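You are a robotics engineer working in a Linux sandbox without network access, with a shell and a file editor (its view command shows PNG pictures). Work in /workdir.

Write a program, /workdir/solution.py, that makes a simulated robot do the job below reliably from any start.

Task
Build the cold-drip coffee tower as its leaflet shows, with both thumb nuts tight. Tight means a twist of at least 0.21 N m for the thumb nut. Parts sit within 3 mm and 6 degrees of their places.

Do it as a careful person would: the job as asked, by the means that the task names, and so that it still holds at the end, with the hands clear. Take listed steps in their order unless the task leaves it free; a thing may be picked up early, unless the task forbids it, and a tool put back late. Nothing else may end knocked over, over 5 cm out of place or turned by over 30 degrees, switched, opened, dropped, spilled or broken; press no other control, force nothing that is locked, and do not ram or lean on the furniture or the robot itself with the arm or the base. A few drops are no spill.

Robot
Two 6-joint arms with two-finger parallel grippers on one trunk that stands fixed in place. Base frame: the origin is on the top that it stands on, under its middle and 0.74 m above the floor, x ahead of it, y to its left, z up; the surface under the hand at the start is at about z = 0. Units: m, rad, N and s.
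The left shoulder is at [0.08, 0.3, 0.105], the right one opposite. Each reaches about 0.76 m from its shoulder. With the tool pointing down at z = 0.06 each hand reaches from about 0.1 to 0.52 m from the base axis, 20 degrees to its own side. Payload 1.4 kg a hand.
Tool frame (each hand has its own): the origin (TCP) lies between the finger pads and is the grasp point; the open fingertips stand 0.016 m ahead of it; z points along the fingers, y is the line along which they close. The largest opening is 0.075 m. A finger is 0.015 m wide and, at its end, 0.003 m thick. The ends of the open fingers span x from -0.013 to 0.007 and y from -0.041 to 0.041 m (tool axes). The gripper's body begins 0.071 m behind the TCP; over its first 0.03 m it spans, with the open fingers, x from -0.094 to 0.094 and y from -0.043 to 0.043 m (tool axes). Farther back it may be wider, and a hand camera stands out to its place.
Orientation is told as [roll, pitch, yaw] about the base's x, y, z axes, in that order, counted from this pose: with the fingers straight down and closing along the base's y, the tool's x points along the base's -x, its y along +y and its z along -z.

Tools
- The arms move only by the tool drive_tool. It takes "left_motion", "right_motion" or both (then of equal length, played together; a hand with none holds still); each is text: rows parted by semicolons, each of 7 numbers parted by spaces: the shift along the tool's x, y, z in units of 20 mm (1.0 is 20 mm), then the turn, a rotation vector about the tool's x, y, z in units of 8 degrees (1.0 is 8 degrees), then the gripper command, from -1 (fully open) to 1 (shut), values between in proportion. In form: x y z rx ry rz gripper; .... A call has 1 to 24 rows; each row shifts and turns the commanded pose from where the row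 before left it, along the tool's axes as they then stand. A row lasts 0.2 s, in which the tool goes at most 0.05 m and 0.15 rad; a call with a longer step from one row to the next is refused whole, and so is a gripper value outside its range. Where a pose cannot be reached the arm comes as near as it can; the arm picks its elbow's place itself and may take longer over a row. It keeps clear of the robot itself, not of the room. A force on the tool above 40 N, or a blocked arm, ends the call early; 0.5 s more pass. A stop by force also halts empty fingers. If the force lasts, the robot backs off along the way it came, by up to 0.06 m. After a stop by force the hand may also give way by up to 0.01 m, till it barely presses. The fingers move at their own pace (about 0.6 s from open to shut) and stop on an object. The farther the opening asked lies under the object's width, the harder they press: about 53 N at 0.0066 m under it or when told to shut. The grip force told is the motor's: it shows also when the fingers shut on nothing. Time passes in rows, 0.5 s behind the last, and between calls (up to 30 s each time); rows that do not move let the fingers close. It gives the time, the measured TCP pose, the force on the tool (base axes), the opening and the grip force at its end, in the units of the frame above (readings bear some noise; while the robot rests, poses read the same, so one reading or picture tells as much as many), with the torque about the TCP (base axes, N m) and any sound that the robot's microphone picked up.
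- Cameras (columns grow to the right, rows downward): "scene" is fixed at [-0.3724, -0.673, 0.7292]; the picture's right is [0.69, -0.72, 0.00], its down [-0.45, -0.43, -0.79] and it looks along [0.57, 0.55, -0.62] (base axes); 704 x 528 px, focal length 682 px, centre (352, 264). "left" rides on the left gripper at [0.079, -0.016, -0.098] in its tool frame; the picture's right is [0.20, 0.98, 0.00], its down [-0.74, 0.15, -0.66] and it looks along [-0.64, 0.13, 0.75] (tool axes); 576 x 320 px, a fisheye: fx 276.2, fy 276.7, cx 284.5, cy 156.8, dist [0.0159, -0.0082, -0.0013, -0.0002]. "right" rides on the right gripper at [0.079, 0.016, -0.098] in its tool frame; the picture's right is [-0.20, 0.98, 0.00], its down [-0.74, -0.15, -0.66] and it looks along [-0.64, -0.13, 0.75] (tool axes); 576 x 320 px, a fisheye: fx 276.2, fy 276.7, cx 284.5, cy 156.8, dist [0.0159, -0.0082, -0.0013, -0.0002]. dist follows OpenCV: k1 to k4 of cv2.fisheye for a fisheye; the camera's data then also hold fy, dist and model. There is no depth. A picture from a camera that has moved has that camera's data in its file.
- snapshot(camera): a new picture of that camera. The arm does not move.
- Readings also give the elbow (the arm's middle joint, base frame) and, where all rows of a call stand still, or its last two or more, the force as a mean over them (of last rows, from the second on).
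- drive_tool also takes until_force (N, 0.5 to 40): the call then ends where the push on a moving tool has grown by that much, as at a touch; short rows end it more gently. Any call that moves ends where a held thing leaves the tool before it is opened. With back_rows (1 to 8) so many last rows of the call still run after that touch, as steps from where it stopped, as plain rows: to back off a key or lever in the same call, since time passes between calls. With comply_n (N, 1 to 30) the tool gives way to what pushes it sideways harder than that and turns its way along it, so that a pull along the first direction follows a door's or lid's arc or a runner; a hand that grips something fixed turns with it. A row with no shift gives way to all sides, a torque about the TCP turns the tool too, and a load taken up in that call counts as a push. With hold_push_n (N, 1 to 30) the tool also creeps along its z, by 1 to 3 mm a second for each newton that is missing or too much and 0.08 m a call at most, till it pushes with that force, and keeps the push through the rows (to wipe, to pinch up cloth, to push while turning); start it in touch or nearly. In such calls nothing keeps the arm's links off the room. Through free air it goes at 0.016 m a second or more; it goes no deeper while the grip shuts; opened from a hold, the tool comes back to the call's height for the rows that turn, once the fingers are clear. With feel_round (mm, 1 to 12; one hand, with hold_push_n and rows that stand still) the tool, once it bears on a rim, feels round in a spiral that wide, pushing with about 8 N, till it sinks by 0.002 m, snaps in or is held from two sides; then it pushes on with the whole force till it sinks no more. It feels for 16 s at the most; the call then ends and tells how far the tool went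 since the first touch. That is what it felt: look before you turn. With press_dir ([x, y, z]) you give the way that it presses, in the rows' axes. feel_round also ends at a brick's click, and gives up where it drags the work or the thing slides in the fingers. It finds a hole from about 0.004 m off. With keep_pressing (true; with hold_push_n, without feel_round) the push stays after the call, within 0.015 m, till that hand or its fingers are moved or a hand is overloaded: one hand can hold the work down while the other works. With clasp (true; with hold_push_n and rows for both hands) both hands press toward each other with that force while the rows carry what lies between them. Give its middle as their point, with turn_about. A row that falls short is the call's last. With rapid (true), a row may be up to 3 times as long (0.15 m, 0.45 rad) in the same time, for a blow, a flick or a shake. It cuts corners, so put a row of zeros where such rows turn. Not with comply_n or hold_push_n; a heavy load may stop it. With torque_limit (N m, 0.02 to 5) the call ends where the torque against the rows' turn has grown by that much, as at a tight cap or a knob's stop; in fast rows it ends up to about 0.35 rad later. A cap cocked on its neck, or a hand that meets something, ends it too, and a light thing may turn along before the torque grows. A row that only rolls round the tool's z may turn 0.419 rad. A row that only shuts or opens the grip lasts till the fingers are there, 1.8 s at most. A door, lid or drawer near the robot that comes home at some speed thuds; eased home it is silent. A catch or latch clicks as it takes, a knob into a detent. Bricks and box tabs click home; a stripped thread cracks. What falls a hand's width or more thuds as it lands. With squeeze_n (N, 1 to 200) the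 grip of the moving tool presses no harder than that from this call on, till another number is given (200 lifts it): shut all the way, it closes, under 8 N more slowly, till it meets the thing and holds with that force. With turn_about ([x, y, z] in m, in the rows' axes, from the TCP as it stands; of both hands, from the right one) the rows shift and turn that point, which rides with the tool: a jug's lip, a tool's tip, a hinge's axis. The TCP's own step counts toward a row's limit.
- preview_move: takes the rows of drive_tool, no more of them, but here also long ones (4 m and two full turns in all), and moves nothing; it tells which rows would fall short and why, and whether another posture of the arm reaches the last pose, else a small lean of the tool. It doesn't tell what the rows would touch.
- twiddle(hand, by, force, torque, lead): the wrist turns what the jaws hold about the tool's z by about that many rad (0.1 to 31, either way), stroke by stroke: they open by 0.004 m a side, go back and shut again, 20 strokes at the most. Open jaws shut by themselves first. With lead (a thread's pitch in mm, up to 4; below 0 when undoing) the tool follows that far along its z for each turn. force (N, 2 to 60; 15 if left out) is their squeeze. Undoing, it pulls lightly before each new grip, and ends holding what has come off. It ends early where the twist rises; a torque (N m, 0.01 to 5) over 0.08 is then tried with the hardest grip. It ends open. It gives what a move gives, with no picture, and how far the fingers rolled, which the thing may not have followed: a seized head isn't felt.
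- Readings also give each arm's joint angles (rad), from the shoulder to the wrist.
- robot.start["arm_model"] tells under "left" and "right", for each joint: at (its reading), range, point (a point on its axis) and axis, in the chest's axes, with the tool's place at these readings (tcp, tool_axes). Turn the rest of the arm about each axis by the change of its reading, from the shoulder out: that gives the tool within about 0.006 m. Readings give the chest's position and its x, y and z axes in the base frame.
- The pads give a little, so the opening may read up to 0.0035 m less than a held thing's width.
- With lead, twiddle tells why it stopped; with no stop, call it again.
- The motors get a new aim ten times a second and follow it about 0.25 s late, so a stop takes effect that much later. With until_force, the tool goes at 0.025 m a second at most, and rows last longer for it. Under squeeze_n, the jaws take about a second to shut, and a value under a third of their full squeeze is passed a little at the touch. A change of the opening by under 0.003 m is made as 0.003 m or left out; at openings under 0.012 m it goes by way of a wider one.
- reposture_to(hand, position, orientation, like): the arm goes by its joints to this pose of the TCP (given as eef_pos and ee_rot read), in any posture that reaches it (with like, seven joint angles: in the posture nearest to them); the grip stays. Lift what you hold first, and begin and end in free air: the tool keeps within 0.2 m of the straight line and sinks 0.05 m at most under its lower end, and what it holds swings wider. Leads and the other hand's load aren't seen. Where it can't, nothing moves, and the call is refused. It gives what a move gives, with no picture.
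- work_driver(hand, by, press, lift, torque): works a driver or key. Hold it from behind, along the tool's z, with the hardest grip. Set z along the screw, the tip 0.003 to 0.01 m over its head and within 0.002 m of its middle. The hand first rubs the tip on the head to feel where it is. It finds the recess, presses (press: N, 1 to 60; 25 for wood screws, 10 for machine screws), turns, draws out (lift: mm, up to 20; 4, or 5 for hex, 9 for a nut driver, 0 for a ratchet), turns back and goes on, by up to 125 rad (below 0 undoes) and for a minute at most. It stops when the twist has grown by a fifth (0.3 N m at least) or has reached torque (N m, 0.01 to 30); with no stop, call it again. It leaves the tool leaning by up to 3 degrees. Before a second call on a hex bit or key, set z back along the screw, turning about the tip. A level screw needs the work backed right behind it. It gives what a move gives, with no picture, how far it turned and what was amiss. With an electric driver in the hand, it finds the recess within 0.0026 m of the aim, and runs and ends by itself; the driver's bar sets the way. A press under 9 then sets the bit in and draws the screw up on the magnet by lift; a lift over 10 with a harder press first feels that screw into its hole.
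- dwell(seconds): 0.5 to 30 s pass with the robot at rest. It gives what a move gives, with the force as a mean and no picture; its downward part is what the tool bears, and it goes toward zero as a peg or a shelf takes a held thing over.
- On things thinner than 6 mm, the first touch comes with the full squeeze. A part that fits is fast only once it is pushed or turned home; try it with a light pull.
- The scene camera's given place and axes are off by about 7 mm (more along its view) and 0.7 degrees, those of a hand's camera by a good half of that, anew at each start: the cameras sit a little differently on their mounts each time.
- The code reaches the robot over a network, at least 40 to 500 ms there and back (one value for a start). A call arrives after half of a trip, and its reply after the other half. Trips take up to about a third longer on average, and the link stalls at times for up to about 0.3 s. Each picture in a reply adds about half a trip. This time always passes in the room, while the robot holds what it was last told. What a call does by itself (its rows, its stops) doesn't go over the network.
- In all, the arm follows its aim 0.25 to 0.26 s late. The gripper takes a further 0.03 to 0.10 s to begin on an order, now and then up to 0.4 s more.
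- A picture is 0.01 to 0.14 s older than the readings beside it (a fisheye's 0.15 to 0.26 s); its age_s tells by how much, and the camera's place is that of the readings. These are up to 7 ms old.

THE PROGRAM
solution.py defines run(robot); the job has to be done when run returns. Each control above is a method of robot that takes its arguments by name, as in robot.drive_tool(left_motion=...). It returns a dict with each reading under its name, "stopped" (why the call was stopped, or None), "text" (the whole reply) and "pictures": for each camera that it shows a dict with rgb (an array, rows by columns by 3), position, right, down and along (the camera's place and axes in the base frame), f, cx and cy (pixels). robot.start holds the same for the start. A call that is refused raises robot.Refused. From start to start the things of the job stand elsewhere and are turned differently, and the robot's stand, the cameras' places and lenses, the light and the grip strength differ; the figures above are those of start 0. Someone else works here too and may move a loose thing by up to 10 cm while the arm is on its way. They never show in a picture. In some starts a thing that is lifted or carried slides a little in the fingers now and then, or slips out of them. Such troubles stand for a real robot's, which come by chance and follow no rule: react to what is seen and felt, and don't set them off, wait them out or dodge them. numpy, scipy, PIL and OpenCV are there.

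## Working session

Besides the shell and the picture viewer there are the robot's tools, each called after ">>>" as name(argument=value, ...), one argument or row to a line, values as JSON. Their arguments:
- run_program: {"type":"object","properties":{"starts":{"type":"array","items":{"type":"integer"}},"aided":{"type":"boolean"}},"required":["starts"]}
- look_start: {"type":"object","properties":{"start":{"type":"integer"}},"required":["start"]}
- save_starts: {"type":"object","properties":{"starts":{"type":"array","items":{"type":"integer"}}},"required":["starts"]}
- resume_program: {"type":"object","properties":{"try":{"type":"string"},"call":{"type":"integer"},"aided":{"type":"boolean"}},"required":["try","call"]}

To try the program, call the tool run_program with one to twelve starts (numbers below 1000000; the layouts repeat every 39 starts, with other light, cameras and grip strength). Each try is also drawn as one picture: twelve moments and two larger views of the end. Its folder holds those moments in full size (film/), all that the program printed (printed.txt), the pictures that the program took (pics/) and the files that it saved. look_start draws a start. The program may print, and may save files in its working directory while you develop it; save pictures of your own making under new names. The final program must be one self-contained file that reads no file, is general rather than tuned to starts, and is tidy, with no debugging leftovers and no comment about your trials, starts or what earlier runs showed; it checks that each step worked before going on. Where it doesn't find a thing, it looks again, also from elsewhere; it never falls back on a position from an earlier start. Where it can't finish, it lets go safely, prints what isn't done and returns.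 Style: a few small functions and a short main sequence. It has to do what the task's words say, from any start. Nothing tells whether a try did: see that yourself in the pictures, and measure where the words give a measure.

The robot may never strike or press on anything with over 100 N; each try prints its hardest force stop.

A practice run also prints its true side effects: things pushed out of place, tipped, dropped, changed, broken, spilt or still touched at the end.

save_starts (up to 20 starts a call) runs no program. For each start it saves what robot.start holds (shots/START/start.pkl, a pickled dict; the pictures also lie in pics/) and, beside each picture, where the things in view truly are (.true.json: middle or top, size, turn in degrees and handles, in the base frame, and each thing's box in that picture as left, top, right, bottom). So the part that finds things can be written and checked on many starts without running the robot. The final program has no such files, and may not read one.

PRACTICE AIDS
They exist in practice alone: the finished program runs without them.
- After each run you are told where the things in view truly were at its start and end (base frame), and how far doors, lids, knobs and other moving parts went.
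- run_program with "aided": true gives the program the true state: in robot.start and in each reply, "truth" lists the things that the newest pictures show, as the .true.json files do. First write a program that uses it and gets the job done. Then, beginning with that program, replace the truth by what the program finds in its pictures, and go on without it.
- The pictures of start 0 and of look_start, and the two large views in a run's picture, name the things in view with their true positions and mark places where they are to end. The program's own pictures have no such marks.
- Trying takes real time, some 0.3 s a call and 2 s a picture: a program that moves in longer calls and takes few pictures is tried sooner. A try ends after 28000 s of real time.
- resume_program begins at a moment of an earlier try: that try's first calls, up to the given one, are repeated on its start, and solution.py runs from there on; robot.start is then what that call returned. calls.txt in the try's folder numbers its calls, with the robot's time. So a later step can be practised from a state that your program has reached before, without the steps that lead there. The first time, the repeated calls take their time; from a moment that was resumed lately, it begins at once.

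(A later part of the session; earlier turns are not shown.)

```bash
cd /workdir; ls; wc -l src/*.py dev/*.py; cat mk.sh
```

```text
dev
found
mk.sh
pics
runs
shots
solution.py
src
src_old1
start0
   257 src/a_geo.py
    52 src/b_shapes.py
   211 src/c_arm.py
   170 src/d_see.py
   117 src/e_fit.py
   198 src/f_rig.py
   212 src/g_find.py
   181 src/h_plan.py
   230 src/i_work.py
    76 src/j_nuts.py
   100 src/y_job.py
    16 src/z_run.py
    67 dev/ba.py
    57 dev/cal0.py
    30 dev/carve.py
    24 dev/dettest.py
    54 dev/dims.py
    16 dev/e1.py
    23 dev/e2.py
    20 dev/e3.py
     2 dev/e4.py
    28 dev/errmodel.py
    40 dev/fake.py
     1 dev/full.py
    31 dev/kin.py
    24 dev/layouts.py
    30 dev/leadfit.py
    17 dev/leads.py
   112 dev/log.py
    60 dev/mot0.py
    20 dev/oor.py
    15 dev/oor2.py
    30 dev/plantest.py
    12 dev/prof.py
    77 dev/replay.py
     9 dev/show.py
     2 dev/sub.py
    47 dev/survey_opt.py
    16 dev/sweeps.py
    17 dev/tints.py
    22 dev/view.py
    36 dev/x1.py
    25 dev/x2.py
     5 dev/x3.py
    37 dev/x4.py
     2 dev/x5.py
  2828 total
#!/bin/sh
# mk.sh [experiment] : builds solution.py
cd /workdir
if [ -n "$1" ]; then cat src/[a-z]_*.py dev/log.py dev/$1.py > solution.py; else cat src/[a-z]_*.py | grep -v '# DEV' > solution.py; fi
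```

```bash
cd /workdir; cat src/a_geo.py src/b_shapes.py src/c_arm.py
```

```text
"""Builds the cold-drip coffee tower of the leaflet with two arms and their hand cameras.

A survey calibrates the arms and finds the parts. A Kalman filter then keeps the arms' errors and
every pose up to date from the outlines seen in each picture, and each step is planned against
those poses, carried out and checked by eye. Poses are 4 x 4 matrices; units are m, rad and N.
"""
from collections import namedtuple
from functools import cached_property, lru_cache
from itertools import islice

import cv2
import numpy as np
from scipy import ndimage, sparse
from scipy.linalg import block_diag
from scipy.optimize import nnls
from scipy.spatial import ConvexHull
from scipy.spatial.transform import Rotation

MM = 1e-3
DEG = np.pi / 180
norm = np.linalg.norm
inv = np.linalg.inv


class Trouble(Exception):
    """A step did not work."""


class Stopped(Trouble):
    """A move ended early."""


# ---------------------------------------------------------------- poses and kinematics

def shift(x=0., y=0., z=0.):
    offset = np.stack(np.broadcast_arrays(x, y, z), -1)
    pose = np.tile(np.eye(4), offset.shape[:-1] + (1, 1))
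    pose[..., :3, 3] = offset
    return pose


def spin(axis, angle):
    pose = np.tile(np.eye(4), np.shape(angle) + (1, 1))
    i, j = (axis + 1) % 3, (axis + 2) % 3
    pose[..., i, i] = pose[..., j, j] = np.cos(angle)
    pose[..., j, i], pose[..., i, j] = np.sin(angle), -np.sin(angle)
    return pose


def nudge(step):
    """The pose of a shift and a rotation vector."""
    pose = shift(*step.T[:3])
    pose[..., :3, :3] = Rotation.from_rotvec(step[..., 3:]).as_matrix()
    return pose


def step_of(pose):
    return np.concatenate([pose[..., :3, 3], Rotation.from_matrix(pose[..., :3, :3]).as_rotvec()], -1)


def carry(pose, points):
    return points @ np.swapaxes(pose[..., :3, :3], -1, -2) + pose[..., None, :3, 3]


def unit(vectors):
    return vectors / (norm(vectors, axis=-1, keepdims=True) + 1e-12)


def adjoint(pose):
    """Maps a small step in the pose's own axes to the same motion in the outer frame."""
    turn = pose[:3, :3]
    return np.block([[turn, np.cross(pose[:3, 3], turn.T).T], [np.zeros((3, 3)), turn]])


DOWN = np.diag([-1., 1, -1, 1])
SIDES = {'left': 1, 'right': -1}
LINKS = [(shift(), 2), (shift(.02), 1), (shift(z=.264), 1), (shift(-.06, 0, .245), 1),
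         (shift(z=.074), 0), (shift(), 2)]
TCP = shift(.044, 0, .1663)
LOW = np.array([-2.5, -1.536, .035, -1.536, -1.536, -2.059])
HIGH = np.array([2.5, 2.059, 3.054, 1.536, 1.536, 2.059])


def pointing(heading, tilt):
    """The tool's axes with the fingers leaning from straight down by tilt, toward heading."""
    return spin(2, heading) @ spin(1, -np.asarray(tilt)) @ DOWN


def frames(stand, q):
    """The frames of the six joints and, last, the tool, for an arm on this stand."""
    chain = [stand]
    for (link, axis), angle in zip(LINKS, np.moveaxis(q, -1, 0)):
        chain.append(chain[-1] @ link @ spin(axis, angle))
    return chain[1:] + [chain[-1] @ TCP]


def solve(stand, pose):
    """The joint angles of a tool pose; nan where it is too far away."""
    pose = inv(stand) @ pose
    x, y, z = np.moveaxis((pose @ inv(TCP))[..., :3, 3], -1, 0)
    swing = np.arctan2(y, x)
    wrist = spin(2, -swing) @ pose
    pitch = np.arctan2(wrist[..., 0, 2], wrist[..., 2, 2]) % (2 * np.pi)
    out, up = np.hypot(x, y) - .02 - .074 * np.sin(pitch), z - .074 * np.cos(pitch)
    upper, fore = .264, np.hypot(.06, .245)
    cosine = (out ** 2 + up ** 2 - upper ** 2 - fore ** 2) / (2 * upper * fore)
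    bend = np.arccos(np.where(abs(cosine) < 1, cosine, np.nan))
    shoulder = np.arctan2(out, up) - np.arctan2(fore * np.sin(bend), upper + fore * cosine)
    elbow = bend + np.arctan2(.06, .245)
    return np.stack([swing, shoulder, elbow, pitch - shoulder - elbow,
                     -np.arcsin(np.clip(wrist[..., 1, 2], -1, 1)),
                     np.arctan2(wrist[..., 1, 0], wrist[..., 1, 1])], -1)


def twists(stand, q):
    """The motion in the base frame for a unit turn of each joint, as columns."""
    return np.stack([adjoint(frame)[:, 3 + axis] for frame, (_, axis) in zip(frames(stand, q), LINKS)], 1)


# ---------------------------------------------------------------- shapes

def span(a, b, c):
    """Where a t^2 + 2 b t + c is negative."""
    root = np.sqrt(np.where(b * b > a * c, b * b - a * c, np.nan))
    return (-b - root) / a, (-b + root) / a


class Solid:
    """A simple body with a colour and points all over its surface."""

    @cached_property
    def ball(self):
        centre = (self.points.min(0) + self.points.max(0)) / 2
        return centre, 1.03 * norm(self.points - centre, axis=1).max()


class Round(Solid):
    """A cylinder along z with an optional bore, given in mm."""

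    def __init__(self, colour, radius, low, high, bore=0., x=0.):
        self.colour = colour
        self.radius, self.low, self.high, self.bore, self.x = np.array([radius, low, high, bore, x]) * MM
        levels = np.linspace(self.low, self.high, 2 + int((high - low) / 8))
        self.points = np.vstack([self.circle(self.radius, z, 8 * MM)[0] for z in levels])

    def circle(self, radius, z, gap):
        angle = np.linspace(0, 2 * np.pi, 4 * max(2, int(1.6 * radius / gap)), endpoint=False)
        cos, sin = np.cos(angle), np.sin(angle)
        return np.array([self.x + radius * cos, radius * sin, z + 0 * cos]).T, np.array([-sin, cos, 0 * cos]).T

    def distance(self, points):
        out = np.hypot(points[:, 0] - self.x, points[:, 1])
        side = np.maximum(out - self.radius, self.bore - out if self.bore else -1)
        end = np.maximum(self.low - points[:, 2], points[:, 2] - self.high)
        return np.where((side > 0) & (end > 0), np.hypot(side, end), np.maximum(side, end))

    def hit(self, eye, rays):
        flat = eye[:2] - [self.x, 0]
        a, b, c = (rays[:, :2] ** 2).sum(1) + 1e-12, rays[:, :2] @ flat, flat @ flat
        ends = (np.array([[self.low], [self.high]]) - eye[2]) / (rays[:, 2] + 1e-12)
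        near, far = span(a, b, c - self.radius ** 2)
        near, far = np.maximum(near, ends.min(0)), np.minimum(far, ends.max(0))
        if self.bore:
            enter, leave = span(a, b, c - self.bore ** 2)
            near = np.where((enter < near) & (near < leave), leave, near)
        return np.where((near < far) & (near > 0), near, np.inf)

    def edges(self, eye, gap):
        """Points and directions of the rims and of the sides as seen from the eye."""
        lines = [self.circle(r, z, gap) for r in (self.radius, self.bore) if r for z in (self.low, self.high)]
        bearing = np.arctan2(eye[1], eye[0] - self.x)
        half = np.arccos(min(1, self.radius / np.hypot(eye[0] - self.x, eye[1])))
        sides = [[(self.x + self.radius * np.cos(angle), self.radius * np.sin(angle), z) for z in (self.low, self.high)]
                 for angle in (bearing - half, bearing + half)]
        return lines + [segments(np.array(sides), gap)]


def segments(ends, gap):
    """Points along some straight lines, and the lines' directions there."""
    ways = ends[:, 1] - ends[:, 0]
    counts = 1 + (norm(ways, axis=1) / gap).astype(int)
    line = np.repeat(np.arange(len(ends)), counts)
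    parts = (np.cumsum(counts)[line] - np.arange(len(line)) - .5) / counts[line]
    return ends[line, 0] + parts[:, None] * ways[line], unit(ways)[line]


class Hull(Solid):
    """The convex hull of corners given in mm."""

    def __init__(self, colour, corners):
        self.colour = colour
        hull = ConvexHull(np.array(corners) * MM)
        self.planes = np.unique(hull.equations.round(7), axis=0)
        self.lines = np.array([hull.points[np.intersect1d(hull.simplices[i], hull.simplices[j])]
                               for i, others in enumerate(hull.neighbors) for j in others
                               if i < j and hull.equations[i, :3] @ hull.equations[j, :3] < .999])
        grid = np.mgrid[tuple(slice(a, b, 8 * MM) for a, b in zip(hull.min_bound, hull.max_bound + 8 * MM))]
        grid = grid.reshape(3, -1).T
        heights = grid @ self.planes[:, :3].T + self.planes[:, 3]
        faces = grid - heights.max(1)[:, None] * self.planes[heights.argmax(1), :3]
        faces = faces[(abs(heights.max(1)) < 4.1 * MM) & (self.distance(faces) < 1e-6)]
        self.points = np.vstack([hull.points, faces, segments(self.lines, 8 * MM)[0]])

    def distance(self, points):
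        return (self.planes[:, :3] @ points.T + self.planes[:, 3:]).max(0)

    def hit(self, eye, rays):
        slope = self.planes[:, :3] @ rays.T + 1e-12
        reach = -(self.planes[:, :3] @ eye + self.planes[:, 3])[:, None] / slope
        near, far = np.where(slope < 0, reach, -np.inf).max(0), np.where(slope > 0, reach, np.inf).min(0)
        return np.where((near < far) & (near > 0), near, np.inf)

    def edges(self, eye, gap):
        return [segments(self.lines, gap)]


def box(colour, xs, ys, zs, bevels=((0, 0, 0),)):
    """A box whose corners are drawn in by each of the bevels."""
    return Hull(colour, [(xs[i] + dx * (1 - 2 * i), ys[j] + dy * (1 - 2 * j), zs[k] + dz * (1 - 2 * k))
                         for i, j, k in np.ndindex(2, 2, 2) for dx, dy, dz in bevels])


class Thing:
    """Solids that move as one. The pose is in the base frame, or in the tool's while an arm holds it."""

    def __init__(self, kind, pose, solids=None):
        self.kind, self.local, self.holder = kind, pose, None
        self.rested, self.missed, self.unclear = None, 0, False
        self.solids = solids or SHAPES[kind]
        self.points = np.vstack([solid.points for solid in self.solids])
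        self.middle = (self.points.min(0) + self.points.max(0)) / 2
        self.radius = 1.03 * norm(self.points - self.middle, axis=1).max()

    @property
    def pose(self):
        return self.holder.pose @ self.local if self.holder else self.local

    @property
    def centre(self):
        return carry(self.pose, self.middle[None])[0]

    def distance(self, points):
        inside = carry(inv(self.pose), points)
        return np.min([solid.distance(inside) for solid in self.solids], 0)

    def meet(self, eye, rays):
        """How far rays in the thing's own frame go till they meet it, and the colour there."""
        reach, colour = np.full(len(rays), np.inf), np.full(len(rays), -1)
        for solid in self.solids:
            centre, radius = solid.ball
            clear = (centre - eye) @ (centre - eye) - radius ** 2
            near = np.flatnonzero(rays @ (centre - eye) > (clear ** .5 if clear > 0 else -np.inf))
            if len(near):
                met = solid.hit(eye, rays[near])
                first = met < reach[near]
                reach[near[first]], colour[near[first]] = met[first], COLOURS.index(solid.colour)
        return reach, colour


# Each thing has its origin under its middle, and z along its axis.
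SHAPES = {
    'table': [box('table', (-200, 640), (-700, 700), (-30, 0))],
    'board': [box('blue', (-164, 164), (-429.3, 429.3), (9.9, 10)), box('table', (-165, 165), (-430, 430), (0, 9.9))]
             + [box('vague', (42, 112), ys, (10, 32)) for ys in ((-229, -216), (-172, -159))]
             + [box('vague', xs, (-216, -172), (10, 32)) for xs in ((42, 55), (99, 112))]
             + [box('vague', (x - 3, x + 3), (y - 3, y + 3), (10, 22)) for x in (-100, -35) for y in (-170, -230)],
    'base': [box('vague', (-99, 99), (-54.2, 54.2), (0, 7)),
             box('wood', (-100, 100), (-55, 55), (6, 25), 1.5 * (1 - np.eye(3))), Round('vague', 36.5, 24, 28, 30)]
            + [Round('brass', *part, x=x) for x in (-75, 75) for part in ((4, 25, 216.5), (3, 216.5, 219))],
    'carafe': [Round('glass', 29, 0, 66, 27), Round('glass', 27.5, 0, 3), Round('orange', 29.6, 45.5, 59.5, 28.9)],
    'tube': [Round('dark', 9, 0, 80, 4.5)],
    'shelf': [Round('wood', 36, 0, 10, 21.5)] + [box('wood', xs, (-14, 14), (0, 10), 3.5 * np.eye(3)[:2]) for xs in ((-90, -28), (28, 90))],
    'grounds': [Round('glass', 20, 0, 16), Round('glass', 26, 16, 54, 24)],
    'strainer': [Round('steel', 21.5, 0, 3), Round('steel', 21.7, 3, 45.5, 19.5)],
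    'flask': [Round('brass', 2.5, 0, 4), Round('brass', 7, 4, 10.5), Round('glass', 20, 10.5, 20.5), Round('glass', 29, 20.5, 78.5, 27)],
    'lid': [Round('wood', 25, 0, 7), Round('wood', 29, 7, 14), Round('brass', 9, 14, 28), Round('brass', 7, 28, 30)],
    'nut': [Round('brass', 8, 0, 4, 4), Round('brass', 13.8, 4, 14, 4)],
    'leaflet': [Hull('paper', [(x, y, z) for x, z in ((-97, 0), (-97, 12), (25, 265), (50, 265), (97, 0)) for y in (-210, 210)])],
    'foot': [box('vague', (-42, 42), (-104, 104), (0, 22)), Round('vague', 48, 22, 140)],
    'mast': [Round('vague', 52, 0, 110), Round('vague', 35, 110, 900)],
}


def finger(side, opening):
    """The tip and the root of a finger, from cuts across it: z, least x and thickness."""
    cuts = [(16, -9, 3), (-22, -40, 13), (-60, -94, 27)]
    return [Hull('dark', [(x, side * (opening / 2 + y), z) for z, back, thick in pair
                          for x in (7, back) for y in (0, thick)]) for pair in zip(cuts, cuts[1:])]


@lru_cache(None)
def hand(side, opening):
    """The solids of a gripper in its tool frame, for an opening in mm."""
    eye = -18 * side
    stalk = [(x, y + dy, z + dz) for x, y, z in ((-15, 0, -125), (88, eye, -113)) for dy in (-6, 6) for dz in (-6, 6)]
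    return finger(1, opening) + finger(-1, opening) + [
        box('dark', (-96, 9), (-43, 43), (-88, -60)), box('dark', (-97, -17), (-28, 28), (-112, -88)),
        Round('dark', 31, -200, -88, x=-44), Hull('dark', stalk),
        box('dark', (76, 102), (eye - 13, eye + 13), (-124, -98))]


def limb(joint, start, end, radius):
    """A link as a rod between two points (x, z) of a joint's frame, in mm."""
    dx, dz = np.subtract(end, start)
    return joint, shift(start[0] * MM, 0, start[1] * MM) @ spin(1, np.arctan2(dx, dz)), Round('dark', radius, -25, np.hypot(dx, dz) + 25)


LIMBS = [limb(1, (0, 0), (0, 264), 45), limb(2, (0, 0), (-60, 50), 45), limb(2, (-60, 50), (-60, 245), 40),
         limb(3, (0, 0), (-50, 70), 40), limb(3, (-65, 74), (0, 74), 35)]


# ---------------------------------------------------------------- the arms

OPEN, SHUT = .075, .004
# How far each joint trails its command, unloaded and for each N m; the links' weights and their places.
DRAG = np.array([[7, 3, 5, 11, 11.5, 14.5], [0, 2.3, 2.3, 4.5, 12, 0]]) * 1e-3
WEIGHTS = [(0, 0, 0, 0), (9.8, 0, 0, .13), (8.8, -.06, 0, .13), (4.4, -.04, 0, .06), (3.9, 0, 0, .03), (6.9, .005, 0, .08)]
# How far an arm may truly be from its readings: joint offsets, backlash, sag, a slowly changing
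# rest, the shift and turn of its stand, and those of the camera on its mount.
SPREAD = np.r_[.02, .02, .03, .04, .04, .04, [.003] * 6, 1e-5, .03, .03, .06, .1, .3,
               [.001] * 6, [.003] * 3, .015, .02, 1e-5, [.003] * 3, [.005] * 3]
WOBBLE, STAND, MOUNT = slice(18, 24), slice(24, 30), slice(30, 36)


class Arm:
    """One arm: its readings, its last command, and what is known of its friction and errors."""

    def __init__(self, name, start):
        self.name, self.side = name, SIDES[name]
        self.plan = shift(.06, .3 * self.side, .105)
        self.errors, self.held, self.opening, self.aim = np.zeros(len(SPREAD)), None, OPEN, None
        self.leads, self.way, self.gains, self.grasp = np.zeros((2, 6)), np.zeros(6), np.ones(3, np.float32), None
        self.read(start)
        picture = start['pictures'][name]
        camera = shift(*picture['position'])
        camera[:3, :3] = Rotation.from_matrix(np.c_[picture['right'], picture['down'], picture['along']]).as_matrix()
        self.mount = inv(self.pose) @ camera

    def read(self, reply):
        told = shift(*reply[self.name + '_eef_pos'])
        told[:3, :3] = Rotation.from_euler('xyz', reply[self.name + '_ee_rot']).as_matrix()
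        self.reading = solve(self.plan, told @ DOWN)
        self.aim = self.reading if self.aim is None else self.aim
        self.width = reply[self.name + '_gripper_width']
        self.torque = np.array(reply[self.name + '_wrist_torque'])
        self.correct()

    def error_map(self, q, lead):
        """The joints' errors for a unit of each of the arm's error terms."""
        motion = twists(self.plan, q)
        centre = carry(frames(self.plan, q)[-1], np.array([[-.04, 0, -.1]]))[0]
        weight = -(motion[2] + np.cross(motion[3:].T, centre)[:, 2])
        return np.hstack([np.eye(6), np.diag(-np.tanh(lead / .004)), np.diag(weight), np.eye(6)])

    def correct(self):
        """Works out the true joint angles and tool pose from the readings."""
        self.map = self.error_map(self.reading, self.aim - self.reading)
        self.q = self.reading + self.map @ self.errors[:WOBBLE.stop]
        self.stand = self.plan @ nudge(self.errors[STAND])
        self.pose = frames(self.stand, self.q)[-1]

    @property
    def camera(self):
        """The camera's pose in the tool frame."""
        return self.mount @ nudge(self.errors[MOUNT])

    def slack(self, q):
        """How far true joint angles are inside their useful ranges; -1 where there are none."""
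        bend, q = q[..., 2], q - self.errors[:6]
        out = .02 + .264 * np.sin(q[..., 1]) + .252 * np.sin(q[..., 1] + bend - .24) + .074 * np.sin(q[..., 1:4].sum(-1))
        return np.nan_to_num(np.min([np.minimum(q - LOW, HIGH - q).min(-1), bend - .5, 2.75 - bend, 4 * out - .15], 0), nan=-1)

    def drag(self, q):
        """The lead that the command needs to move each joint down, and up."""
        chain, motion = frames(self.plan, q), twists(self.plan, q)
        moments = [weight * carry(frame, np.array([place]))[0] for frame, (weight, *place) in zip(chain, WEIGHTS)]
        beyond = np.cumsum(np.c_[moments, np.array(WEIGHTS)[:, 0]][::-1], 0)[::-1]
        load = motion[2] * beyond[:, 3] + np.cross(motion[3:].T, beyond[:, :3])[:, 2]
        return np.outer([-1, 1], DRAG[0] + DRAG[1] * abs(load)) + self.leads

    def command(self, q, lead):
        """The command that holds the joints at true angles with this lead."""
        return np.clip(q + lead - self.error_map(q, lead) @ self.errors[:WOBBLE.stop], LOW + .003, HIGH - .003)

    def aims(self, path):
        """The commands that take the joints along a true path in spite of their friction."""
        lead, last, out = self.aim - self.reading, self.q, [self.aim]
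        for q in path:
            moving = np.clip(lead + 10 * (q - last), *self.drag(q))
            lead, self.way = np.where(abs(q - last) > 1e-5, moving, lead), np.where(abs(q - last) > 1e-5, np.sign(q - last), self.way)
            aim, last = self.command(q, lead), q
            step = step_of(inv(frames(self.plan, out[-1])[-1]) @ frames(self.plan, aim)[-1])
            out.extend(np.linspace(out[-1], aim, 2 + int(max(norm(step[:3]) / .048, norm(step[3:]) / .145)))[1:])
        return out[1:]

    def learn(self, moved, gain):
        """Takes the friction that the joints showed in the last free move into the next ones."""
        surprise = self.aim - self.reading - self.drag(self.q)
        self.leads += gain * np.clip(surprise, -.012, .012) * (moved & (np.outer([-1, 1], self.way) > 0))

    def rows(self, aims):
        """The text of drive_tool for these commands, which become the arm's last."""
        poses = frames(self.plan, np.array([self.aim] + list(aims)))[-1]
        steps = step_of(inv(poses[:-1]) @ poses[1:]) / np.repeat([.02, 8 * DEG], 3)
        self.aim = aims[-1]
        return '; '.join(' '.join('%.6f' % value for value in [*step, 1 - 2 * self.opening / OPEN]) for step in steps)

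    def things(self, q=None, opening=None):
        """The arm's gripper and links as things in the way."""
        chain = frames(self.stand, self.q if q is None else q)
        gripper = Thing('hand', chain[-1], hand(self.side, round((opening or self.width) / MM)))
        return [gripper] + [Thing('link', chain[joint] @ pose, [solid]) for joint, pose, solid in LIMBS]


def paced(path, pace=1.):
    """Samples a dense joint path at the rate of rows, easing in and out."""
    poses = frames(shift(), path)[-1]
    steps = step_of(inv(poses[:-1]) @ poses[1:])
    cost = np.max([norm(steps[:, :3], axis=1) / .04, norm(steps[:, 3:], axis=1) / .11,
                   abs(np.diff(path, axis=0)).max(1) / .16], 0)
    along = np.r_[0, np.cumsum(cost / pace + 1e-9)]
    beat = np.arange(int(along[-1]) + 4)
    speed = np.minimum(np.minimum((beat + 1) / 3, ((len(beat) - beat) / 4) ** 2), 1)
    marks = np.cumsum(speed) / speed.sum() * along[-1]
    return np.stack([np.interp(marks, along, joint) for joint in path.T], 1)


def between(a, b, gap=.03):
    return np.linspace(a, b, 2 + int(abs(b - a).max() / gap))


def straight(arm, start, end, gap=.004):
    """The joint path of a straight move of the tool."""
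    step = step_of(inv(start) @ end)
    count = 2 + int(max(norm(step[:3]), .1 * norm(step[3:])) / gap)
    return solve(arm.stand, np.array([start @ nudge(step * part) for part in np.linspace(0, 1, count)]))


# ---------------------------------------------------------------- keeping clear

class Space:
    """Tells how much room an arm has to spare, with its fingers at any of some openings and with a load."""
    FAR = .025

    def __init__(self, arm, things, openings, load=()):
        self.arm = arm
        self.solids = []
        for thing in things:
            for solid in thing.solids:
                points = carry(thing.pose, solid.points)
                self.solids.append((solid, inv(thing.pose), points.min(0) - self.FAR, points.max(0) + self.FAR))
        points = np.vstack([solid.points for opening in openings for solid in hand(arm.side, round(opening / MM))] + list(load))
        margins = np.minimum(.001 + .06 * np.hypot(points[:, 0], points[:, 2] - .012), .007)
        cells = np.where(margins < .003, .002, np.where(margins < .006, .007, .011))[:, None]
        chosen = np.unique(np.c_[(points / cells).round(), cells], axis=0, return_index=True)[1]
        self.points, self.margins = points[chosen], margins[chosen]
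        self.balls = [(joint, carry(pose, np.linspace([0, 0, 0], [0, 0, solid.high + solid.low], 2 + int(solid.high / .035))),
                       solid.radius + .005) for joint, pose, solid in LIMBS]

    def room(self, points, margins):
        """The least distance of each set of points from the things, less the points' margins."""
        flat, reach = points.reshape(-1, 3), np.max(margins)
        columns, least = flat.T.copy(), np.minimum(flat[:, 2], self.FAR + reach)
        lowest, highest = columns.min(1) - reach, columns.max(1) + reach
        for solid, into, low, high in self.solids:
            if (lowest < high).all() and (highest > low).all():
                near = np.flatnonzero(((columns > low[:, None] - reach) & (columns < high[:, None] + reach)).all(0))
                least[near] = np.minimum(least[near], solid.distance(carry(into, flat[near])))
        return (least.reshape(points.shape[:-1]) - margins).min(-1)

    def __call__(self, q):
        shape, q = np.shape(q)[:-1], np.reshape(q, (-1, 6))
        out = np.full(len(q), -1.)
        able = np.flatnonzero(self.arm.slack(q) > .01)
        for part in (able[i:i + 40] for i in range(0, len(able), 40)):
            chain = frames(self.arm.stand, q[part])
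            points = carry(chain[-1], self.points)
            links = [self.room(carry(chain[joint], centres), radius) for joint, centres, radius in self.balls]
            x, y, z = np.moveaxis(carry(inv(chain[1]), points[:, ::5]), -1, 0)
            own = np.sqrt(x ** 2 + y ** 2 + (z - np.clip(z, -.02, .27)) ** 2).min(1) - .068
            foot = norm(points[:, ::5] - [.06, .3 * self.arm.side, .04], axis=-1).min(1) - .1
            out[part] = np.min([self.room(points, self.margins), own, foot] + links, 0)
        return out.reshape(shape)


def route(space, start, goal, rng):
    """Corners of a clear joint path, by growing a tree from either end."""
    ends = np.array([start, goal])
    rooms = space(ends)

    def clear(a, b):
        path = between(a, b, .025)
        away = abs(path[:, None] - ends).max(-1)
        need = np.minimum((np.minimum(rooms, .003) - .001 + .05 * away).min(1), .012)
        return all((space(path[i::4]) >= need[i::4]).all() for i in range(min(4, len(path))))

    def branch(tree, q):
        node = min(tree, key=lambda node: norm(node[-1] - q))
        return node + [q] if clear(node[-1], q) else None

    trees = [[[start]], [[goal]]]
    path = [start, goal] if clear(start, goal) else None
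    for attempt in range(1500):
        if path:
            break
        grown, other = trees[attempt % 2], trees[1 - attempt % 2]
        node = grown[rng.integers(len(grown))][-1]
        lifted = solve(space.arm.stand, shift(*rng.normal([0, 0, .07], .04)) @ frames(space.arm.stand, node)[-1])
        q = lifted if attempt % 3 == 0 else node + rng.normal([0, -.2, -.2, 0, 0, 0], .3) * rng.uniform(.2, 1.5)
        limb = space(q) > .005 and branch(grown, q)
        if limb:
            grown.append(limb)
            rest = branch(other, q)
            path = rest and (limb + rest[-2::-1])[::1 - 2 * (attempt % 2)]
    if not path:
        raise Trouble('no clear way for the %s arm' % space.arm.name)
    corners = [0]
    while corners[-1] < len(path) - 1:
        corners.append(next(j for j in range(len(path) - 1, 0, -1) if j == corners[-1] + 1 or clear(path[corners[-1]], path[j])))
    return [path[i] for i in corners]
```

```bash
cd /workdir; cat src/f_rig.py
```

```text
# ---------------------------------------------------------------- the robot

# Joint angles of the left arm, mirrored for the right, from which the cameras cover the table.
SURVEY = np.array([
    [0, -.09, 1.25, 1.36, 0, 0], [-.6, -.3, 1.45, 1.35, -.1, -.8], [-.73, -.66, 1.79, 1.21, -.36, -1.61],
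    [-.09, -.31, 1.66, 1.24, .46, -1.9], [.55, -.85, 1.98, 1.3, .57, -1.9], [1.18, -.52, 1.82, 1.4, .63, -1.9],
    [.7, -.23, 1.48, 1.47, .83, -1.9], [.7, -.45, 1.5, 1.4, .35, .1], [1.03, -.25, 1.47, 1.21, .2, 1.9],
    [.15, .11, 1.41, 1.47, -.77, 1.78], [-.06, -.61, 1.83, 1.27, -.7, 1.86], [-.89, -.71, 1.95, 1.43, -.69, 1.9],
    [-.99, -.33, 1.66, 1.47, -.61, 1.9], [-.47, -.27, 1.45, 1.35, -.07, .97]])
PARK = np.array([1.1, -.45, 1.5, 1.3, 0, 0])


def mirrored(arm, q):
    return q * [arm.side, 1, 1, 1, arm.side, arm.side]


class Rig:
    """The robot and what it knows of the things around it."""

    def __init__(self, robot):
        self.robot, self.rng = robot, np.random.default_rng(0)
        self.arms = [Arm(name, robot.start) for name in SIDES]
        self.things, self.support, self.covariance = [], {}, np.diag(np.tile(SPREAD, 2) ** 2)
        self.lost, self.setbacks = [], 0
        self.mast = Thing('mast', spin(1, -.2))
        self.fixed = [Thing('table', shift()), self.mast] + [Thing('foot', shift(.06, .3 * side)) for side in (1, -1)]

    def other(self, arm):
        return self.arms[arm is self.arms[0]]

    def one(self, kind):
        return next(thing for thing in self.things + self.lost if thing.kind == kind)

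    def call(self, control, **arguments):
        try:
            reply = getattr(self.robot, control)(**arguments)
        except self.robot.Refused as refusal:
            raise Stopped(refusal) from None
        for number, arm in enumerate(self.arms):
            before = arm.reading
            arm.read(reply)
            keep, wobble = np.exp(-norm(arm.reading - before) / .25), number * len(SPREAD) + np.r_[WOBBLE]
            self.covariance[wobble] *= keep
            self.covariance[:, wobble] *= keep
            self.covariance[wobble, wobble] += (1 - keep ** 2) * SPREAD[WOBBLE] ** 2
            arm.errors[WOBBLE] *= keep
            arm.correct()
        return reply

    # ---- moving

    def drive(self, aims, **options):
        """Plays commands, given for each arm that moves."""
        length = max(map(len, aims.values()))
        for i in range(0, length, 24):
            rows = {arm.name + '_motion': arm.rows((list(each) + [each[-1]] * (length - len(each)))[i:i + 24])
                    for arm, each in aims.items()}
            reply = self.call('drive_tool', **rows, **options)
            if reply['stopped'] or any('out of reach' in key for key in reply):
                for arm in aims:
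                    self.relax(arm)
                raise Stopped(reply['stopped'] or 'a pose was out of reach')

    def relax(self, arm):
        """Makes the place where an arm stands its command."""
        q = np.clip(arm.reading, LOW + .005, HIGH - .005)
        pose = frames(arm.plan, q)[-1] @ DOWN
        arm.aim = q
        self.call('reposture_to', hand=arm.name, position=pose[:3, 3].tolist(),
                  orientation=Rotation.from_matrix(pose[:3, :3]).as_euler('xyz').tolist())

    def follow(self, arm, *paths, pace=1., free=True, **options):
        """Takes an arm along dense joint paths, one after the other."""
        if not np.isfinite(np.vstack(paths)).all():
            raise Trouble('a pose is out of reach')
        path = np.vstack([paced(each, pace) for each in paths])
        self.drive({arm: arm.aims([*path, path[-1]])}, **options)
        if free:
            arm.learn(abs(path[-1] - path[max(-6, -len(path))]) > .01, .3)

    def slide(self, arm, goal, **options):
        self.follow(arm, straight(arm, arm.pose, goal), **options)

    def creep(self, arm, goal, points, tolerance):
        """Brings an arm the last millimetres to a tool pose, judged at some points, reversing few joints."""
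        target = solve(arm.stand, goal)
        weights = [np.c_[np.eye(3), np.cross(point, np.eye(3))] * [[1], [1], [.4]] / len(points) ** .5 for point in points]
        effect = np.vstack(weights + [.04 * np.eye(6)[3:]]) @ twists(arm.stand, target)
        levers, stuck = norm(effect, axis=0), np.zeros(6, bool)
        for _ in range(4):
            miss = effect @ (target - arm.q)
            if not norm(miss) > tolerance:
                break
            options = []
            for flips in np.ndindex(*[2] * 6):
                way = np.where(arm.way < 0, -1, 1) * (1 - 2 * np.array(flips))
                step, rest = nnls(np.vstack([effect * way, np.diag(.15 * levers)]), np.r_[miss, np.zeros(6)])
                options.append((np.hypot(rest, .0015 * norm(levers * flips)), step * way))
            step = min(options, key=lambda option: option[0])[1]
            step[abs(step) * levers < .05 * MM] = 0
            way, before = np.sign(step), arm.reading
            turned = np.where(way < 0, *arm.drag(arm.q)) - .002 * way
            lead = np.where(way * arm.way < 0, turned, arm.aim - arm.reading + .0015 * way * stuck)
            lead = np.clip(lead, *arm.drag(arm.q) + [[-.012], [.012]])
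            arm.way = np.where(way, way, arm.way)
            self.drive({arm: [arm.command(arm.q + step, lead)] * 2})
            moved = (arm.reading - before) * way
            stuck = moved < .3 * abs(step)
            arm.learn(moved > .0012, .6)

    def space(self, arm, openings=None, more=()):
        things = [thing for thing in self.things if thing is not arm.held]
        load = [carry(arm.held.local, arm.held.points)] if arm.held else []
        things += [self.mast] + self.other(arm).things() + list(more)
        return Space(arm, things, [arm.width] if openings is None else openings, load)

    def travel(self, arm, goal, opening=None):
        """Takes an arm to joint angles by a clear way; the fingers move only where they have room."""
        if opening and abs(opening - arm.opening) > MM:
            here, there = self.space(arm, np.linspace(arm.width, opening, 4))(np.array([arm.q, goal]))
            if here < .003:
                self.travel(arm, goal if there > .003 else mirrored(arm, PARK))
            self.grip(arm, opening)
        if abs(goal - arm.q).max() > .04:
            corners = route(self.space(arm), arm.q, goal, self.rng)
            self.follow(arm, *map(between, corners, corners[1:]))

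    def grip(self, arm, opening, **options):
        arm.opening = opening
        self.drive({arm: [arm.aim]}, **options)

    # ---- seeing

    def snap(self, arm):
        return View(arm, self.robot.snapshot(camera=arm.name)['pictures'][arm.name], self.arms)

    def survey(self):
        """Raises both hands and takes pictures from all round."""
        views = []
        for q in [None, *SURVEY]:
            goals = {arm: arm.q - [0, 0, .65, 0, 0, 0] if q is None else mirrored(arm, q) for arm in self.arms}
            paths = {arm: paced(between(arm.q, goal)) for arm, goal in goals.items()}
            self.drive({arm: arm.aims([*path, path[-1]]) for arm, path in paths.items()})
            for arm in self.arms:
                arm.opening = SHUT
                if q is not None:
                    views.append(self.snap(arm))
        return views

    def doubt(self, thing, spread, frame=None, fresh=False):
        """Adds doubt about a thing's pose, in the axes of a frame given in its own; fresh forgets the old."""
        if thing not in self.things:
            self.things.append(thing)
            self.covariance = block_diag(self.covariance, np.zeros((6, 6)))
        own = 2 * len(SPREAD) + 6 * self.things.index(thing) + np.arange(6)
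        if fresh:
            self.covariance[own] = self.covariance[:, own] = 0
        root = (np.eye(6) if frame is None else adjoint(frame)) * np.multiply(spread, [MM] * 3 + [DEG] * 3)
        self.covariance[np.ix_(own, own)] += root @ root.T + 1e-12 * np.eye(6)

    def loosen(self, thing, amount, fresh=False):
        """Adds doubt in every direction, such that a thing's surface may be off by about so many mm."""
        angle = amount * MM / norm(thing.points - thing.middle, axis=1).mean() / DEG
        level = thing.pose[2, 2] > np.cos(DEG) and not fresh
        self.doubt(thing, np.array([amount] * 3 + [angle] * 3) * [1, 1, 1 - level / 2, 1 - .9 * level, 1 - .9 * level, 1], shift(*thing.middle), fresh)

    def lose(self, thing):
        """Forgets where a thing is."""
        own = 2 * len(SPREAD) + 6 * self.things.index(thing) + np.arange(6)
        self.covariance = np.delete(np.delete(self.covariance, own, 0), own, 1)
        if thing.holder in self.arms:
            thing.holder.held = None
        thing.local, thing.holder, thing.missed = thing.pose, None, 0
        self.things.remove(thing)
        self.lost.append(thing)

    def fasten(self, thing, holder):
        """Lets a thing ride on another from now on."""
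        thing.local, thing.holder = inv(holder.pose) @ thing.pose, holder
        self.loosen(thing, .5, fresh=True)

    def absorb(self, views, rounds=4):
        """Brings the arms' errors and all poses up to date with some pictures."""
        self.covariance, self.support = fit(views, self.things, self.things + self.fixed, self.arms, self.covariance,
                                            rounds=rounds, noise=2.)

    def look(self, *arms, first=None):
        """Takes in a new picture from each of some hands, and notes the things that fail to show in them."""
        for thing in self.things:
            self.doubt(thing, (.1, .1, .03, .02, .02, .05))
        views = [self.snap(arm) for arm in arms]
        if first:
            first(views)
        self.absorb(views)
        for thing, (count, support) in self.support.items():
            thing.missed = max(0, thing.missed + min(count, 80) * (.25 - support))
```

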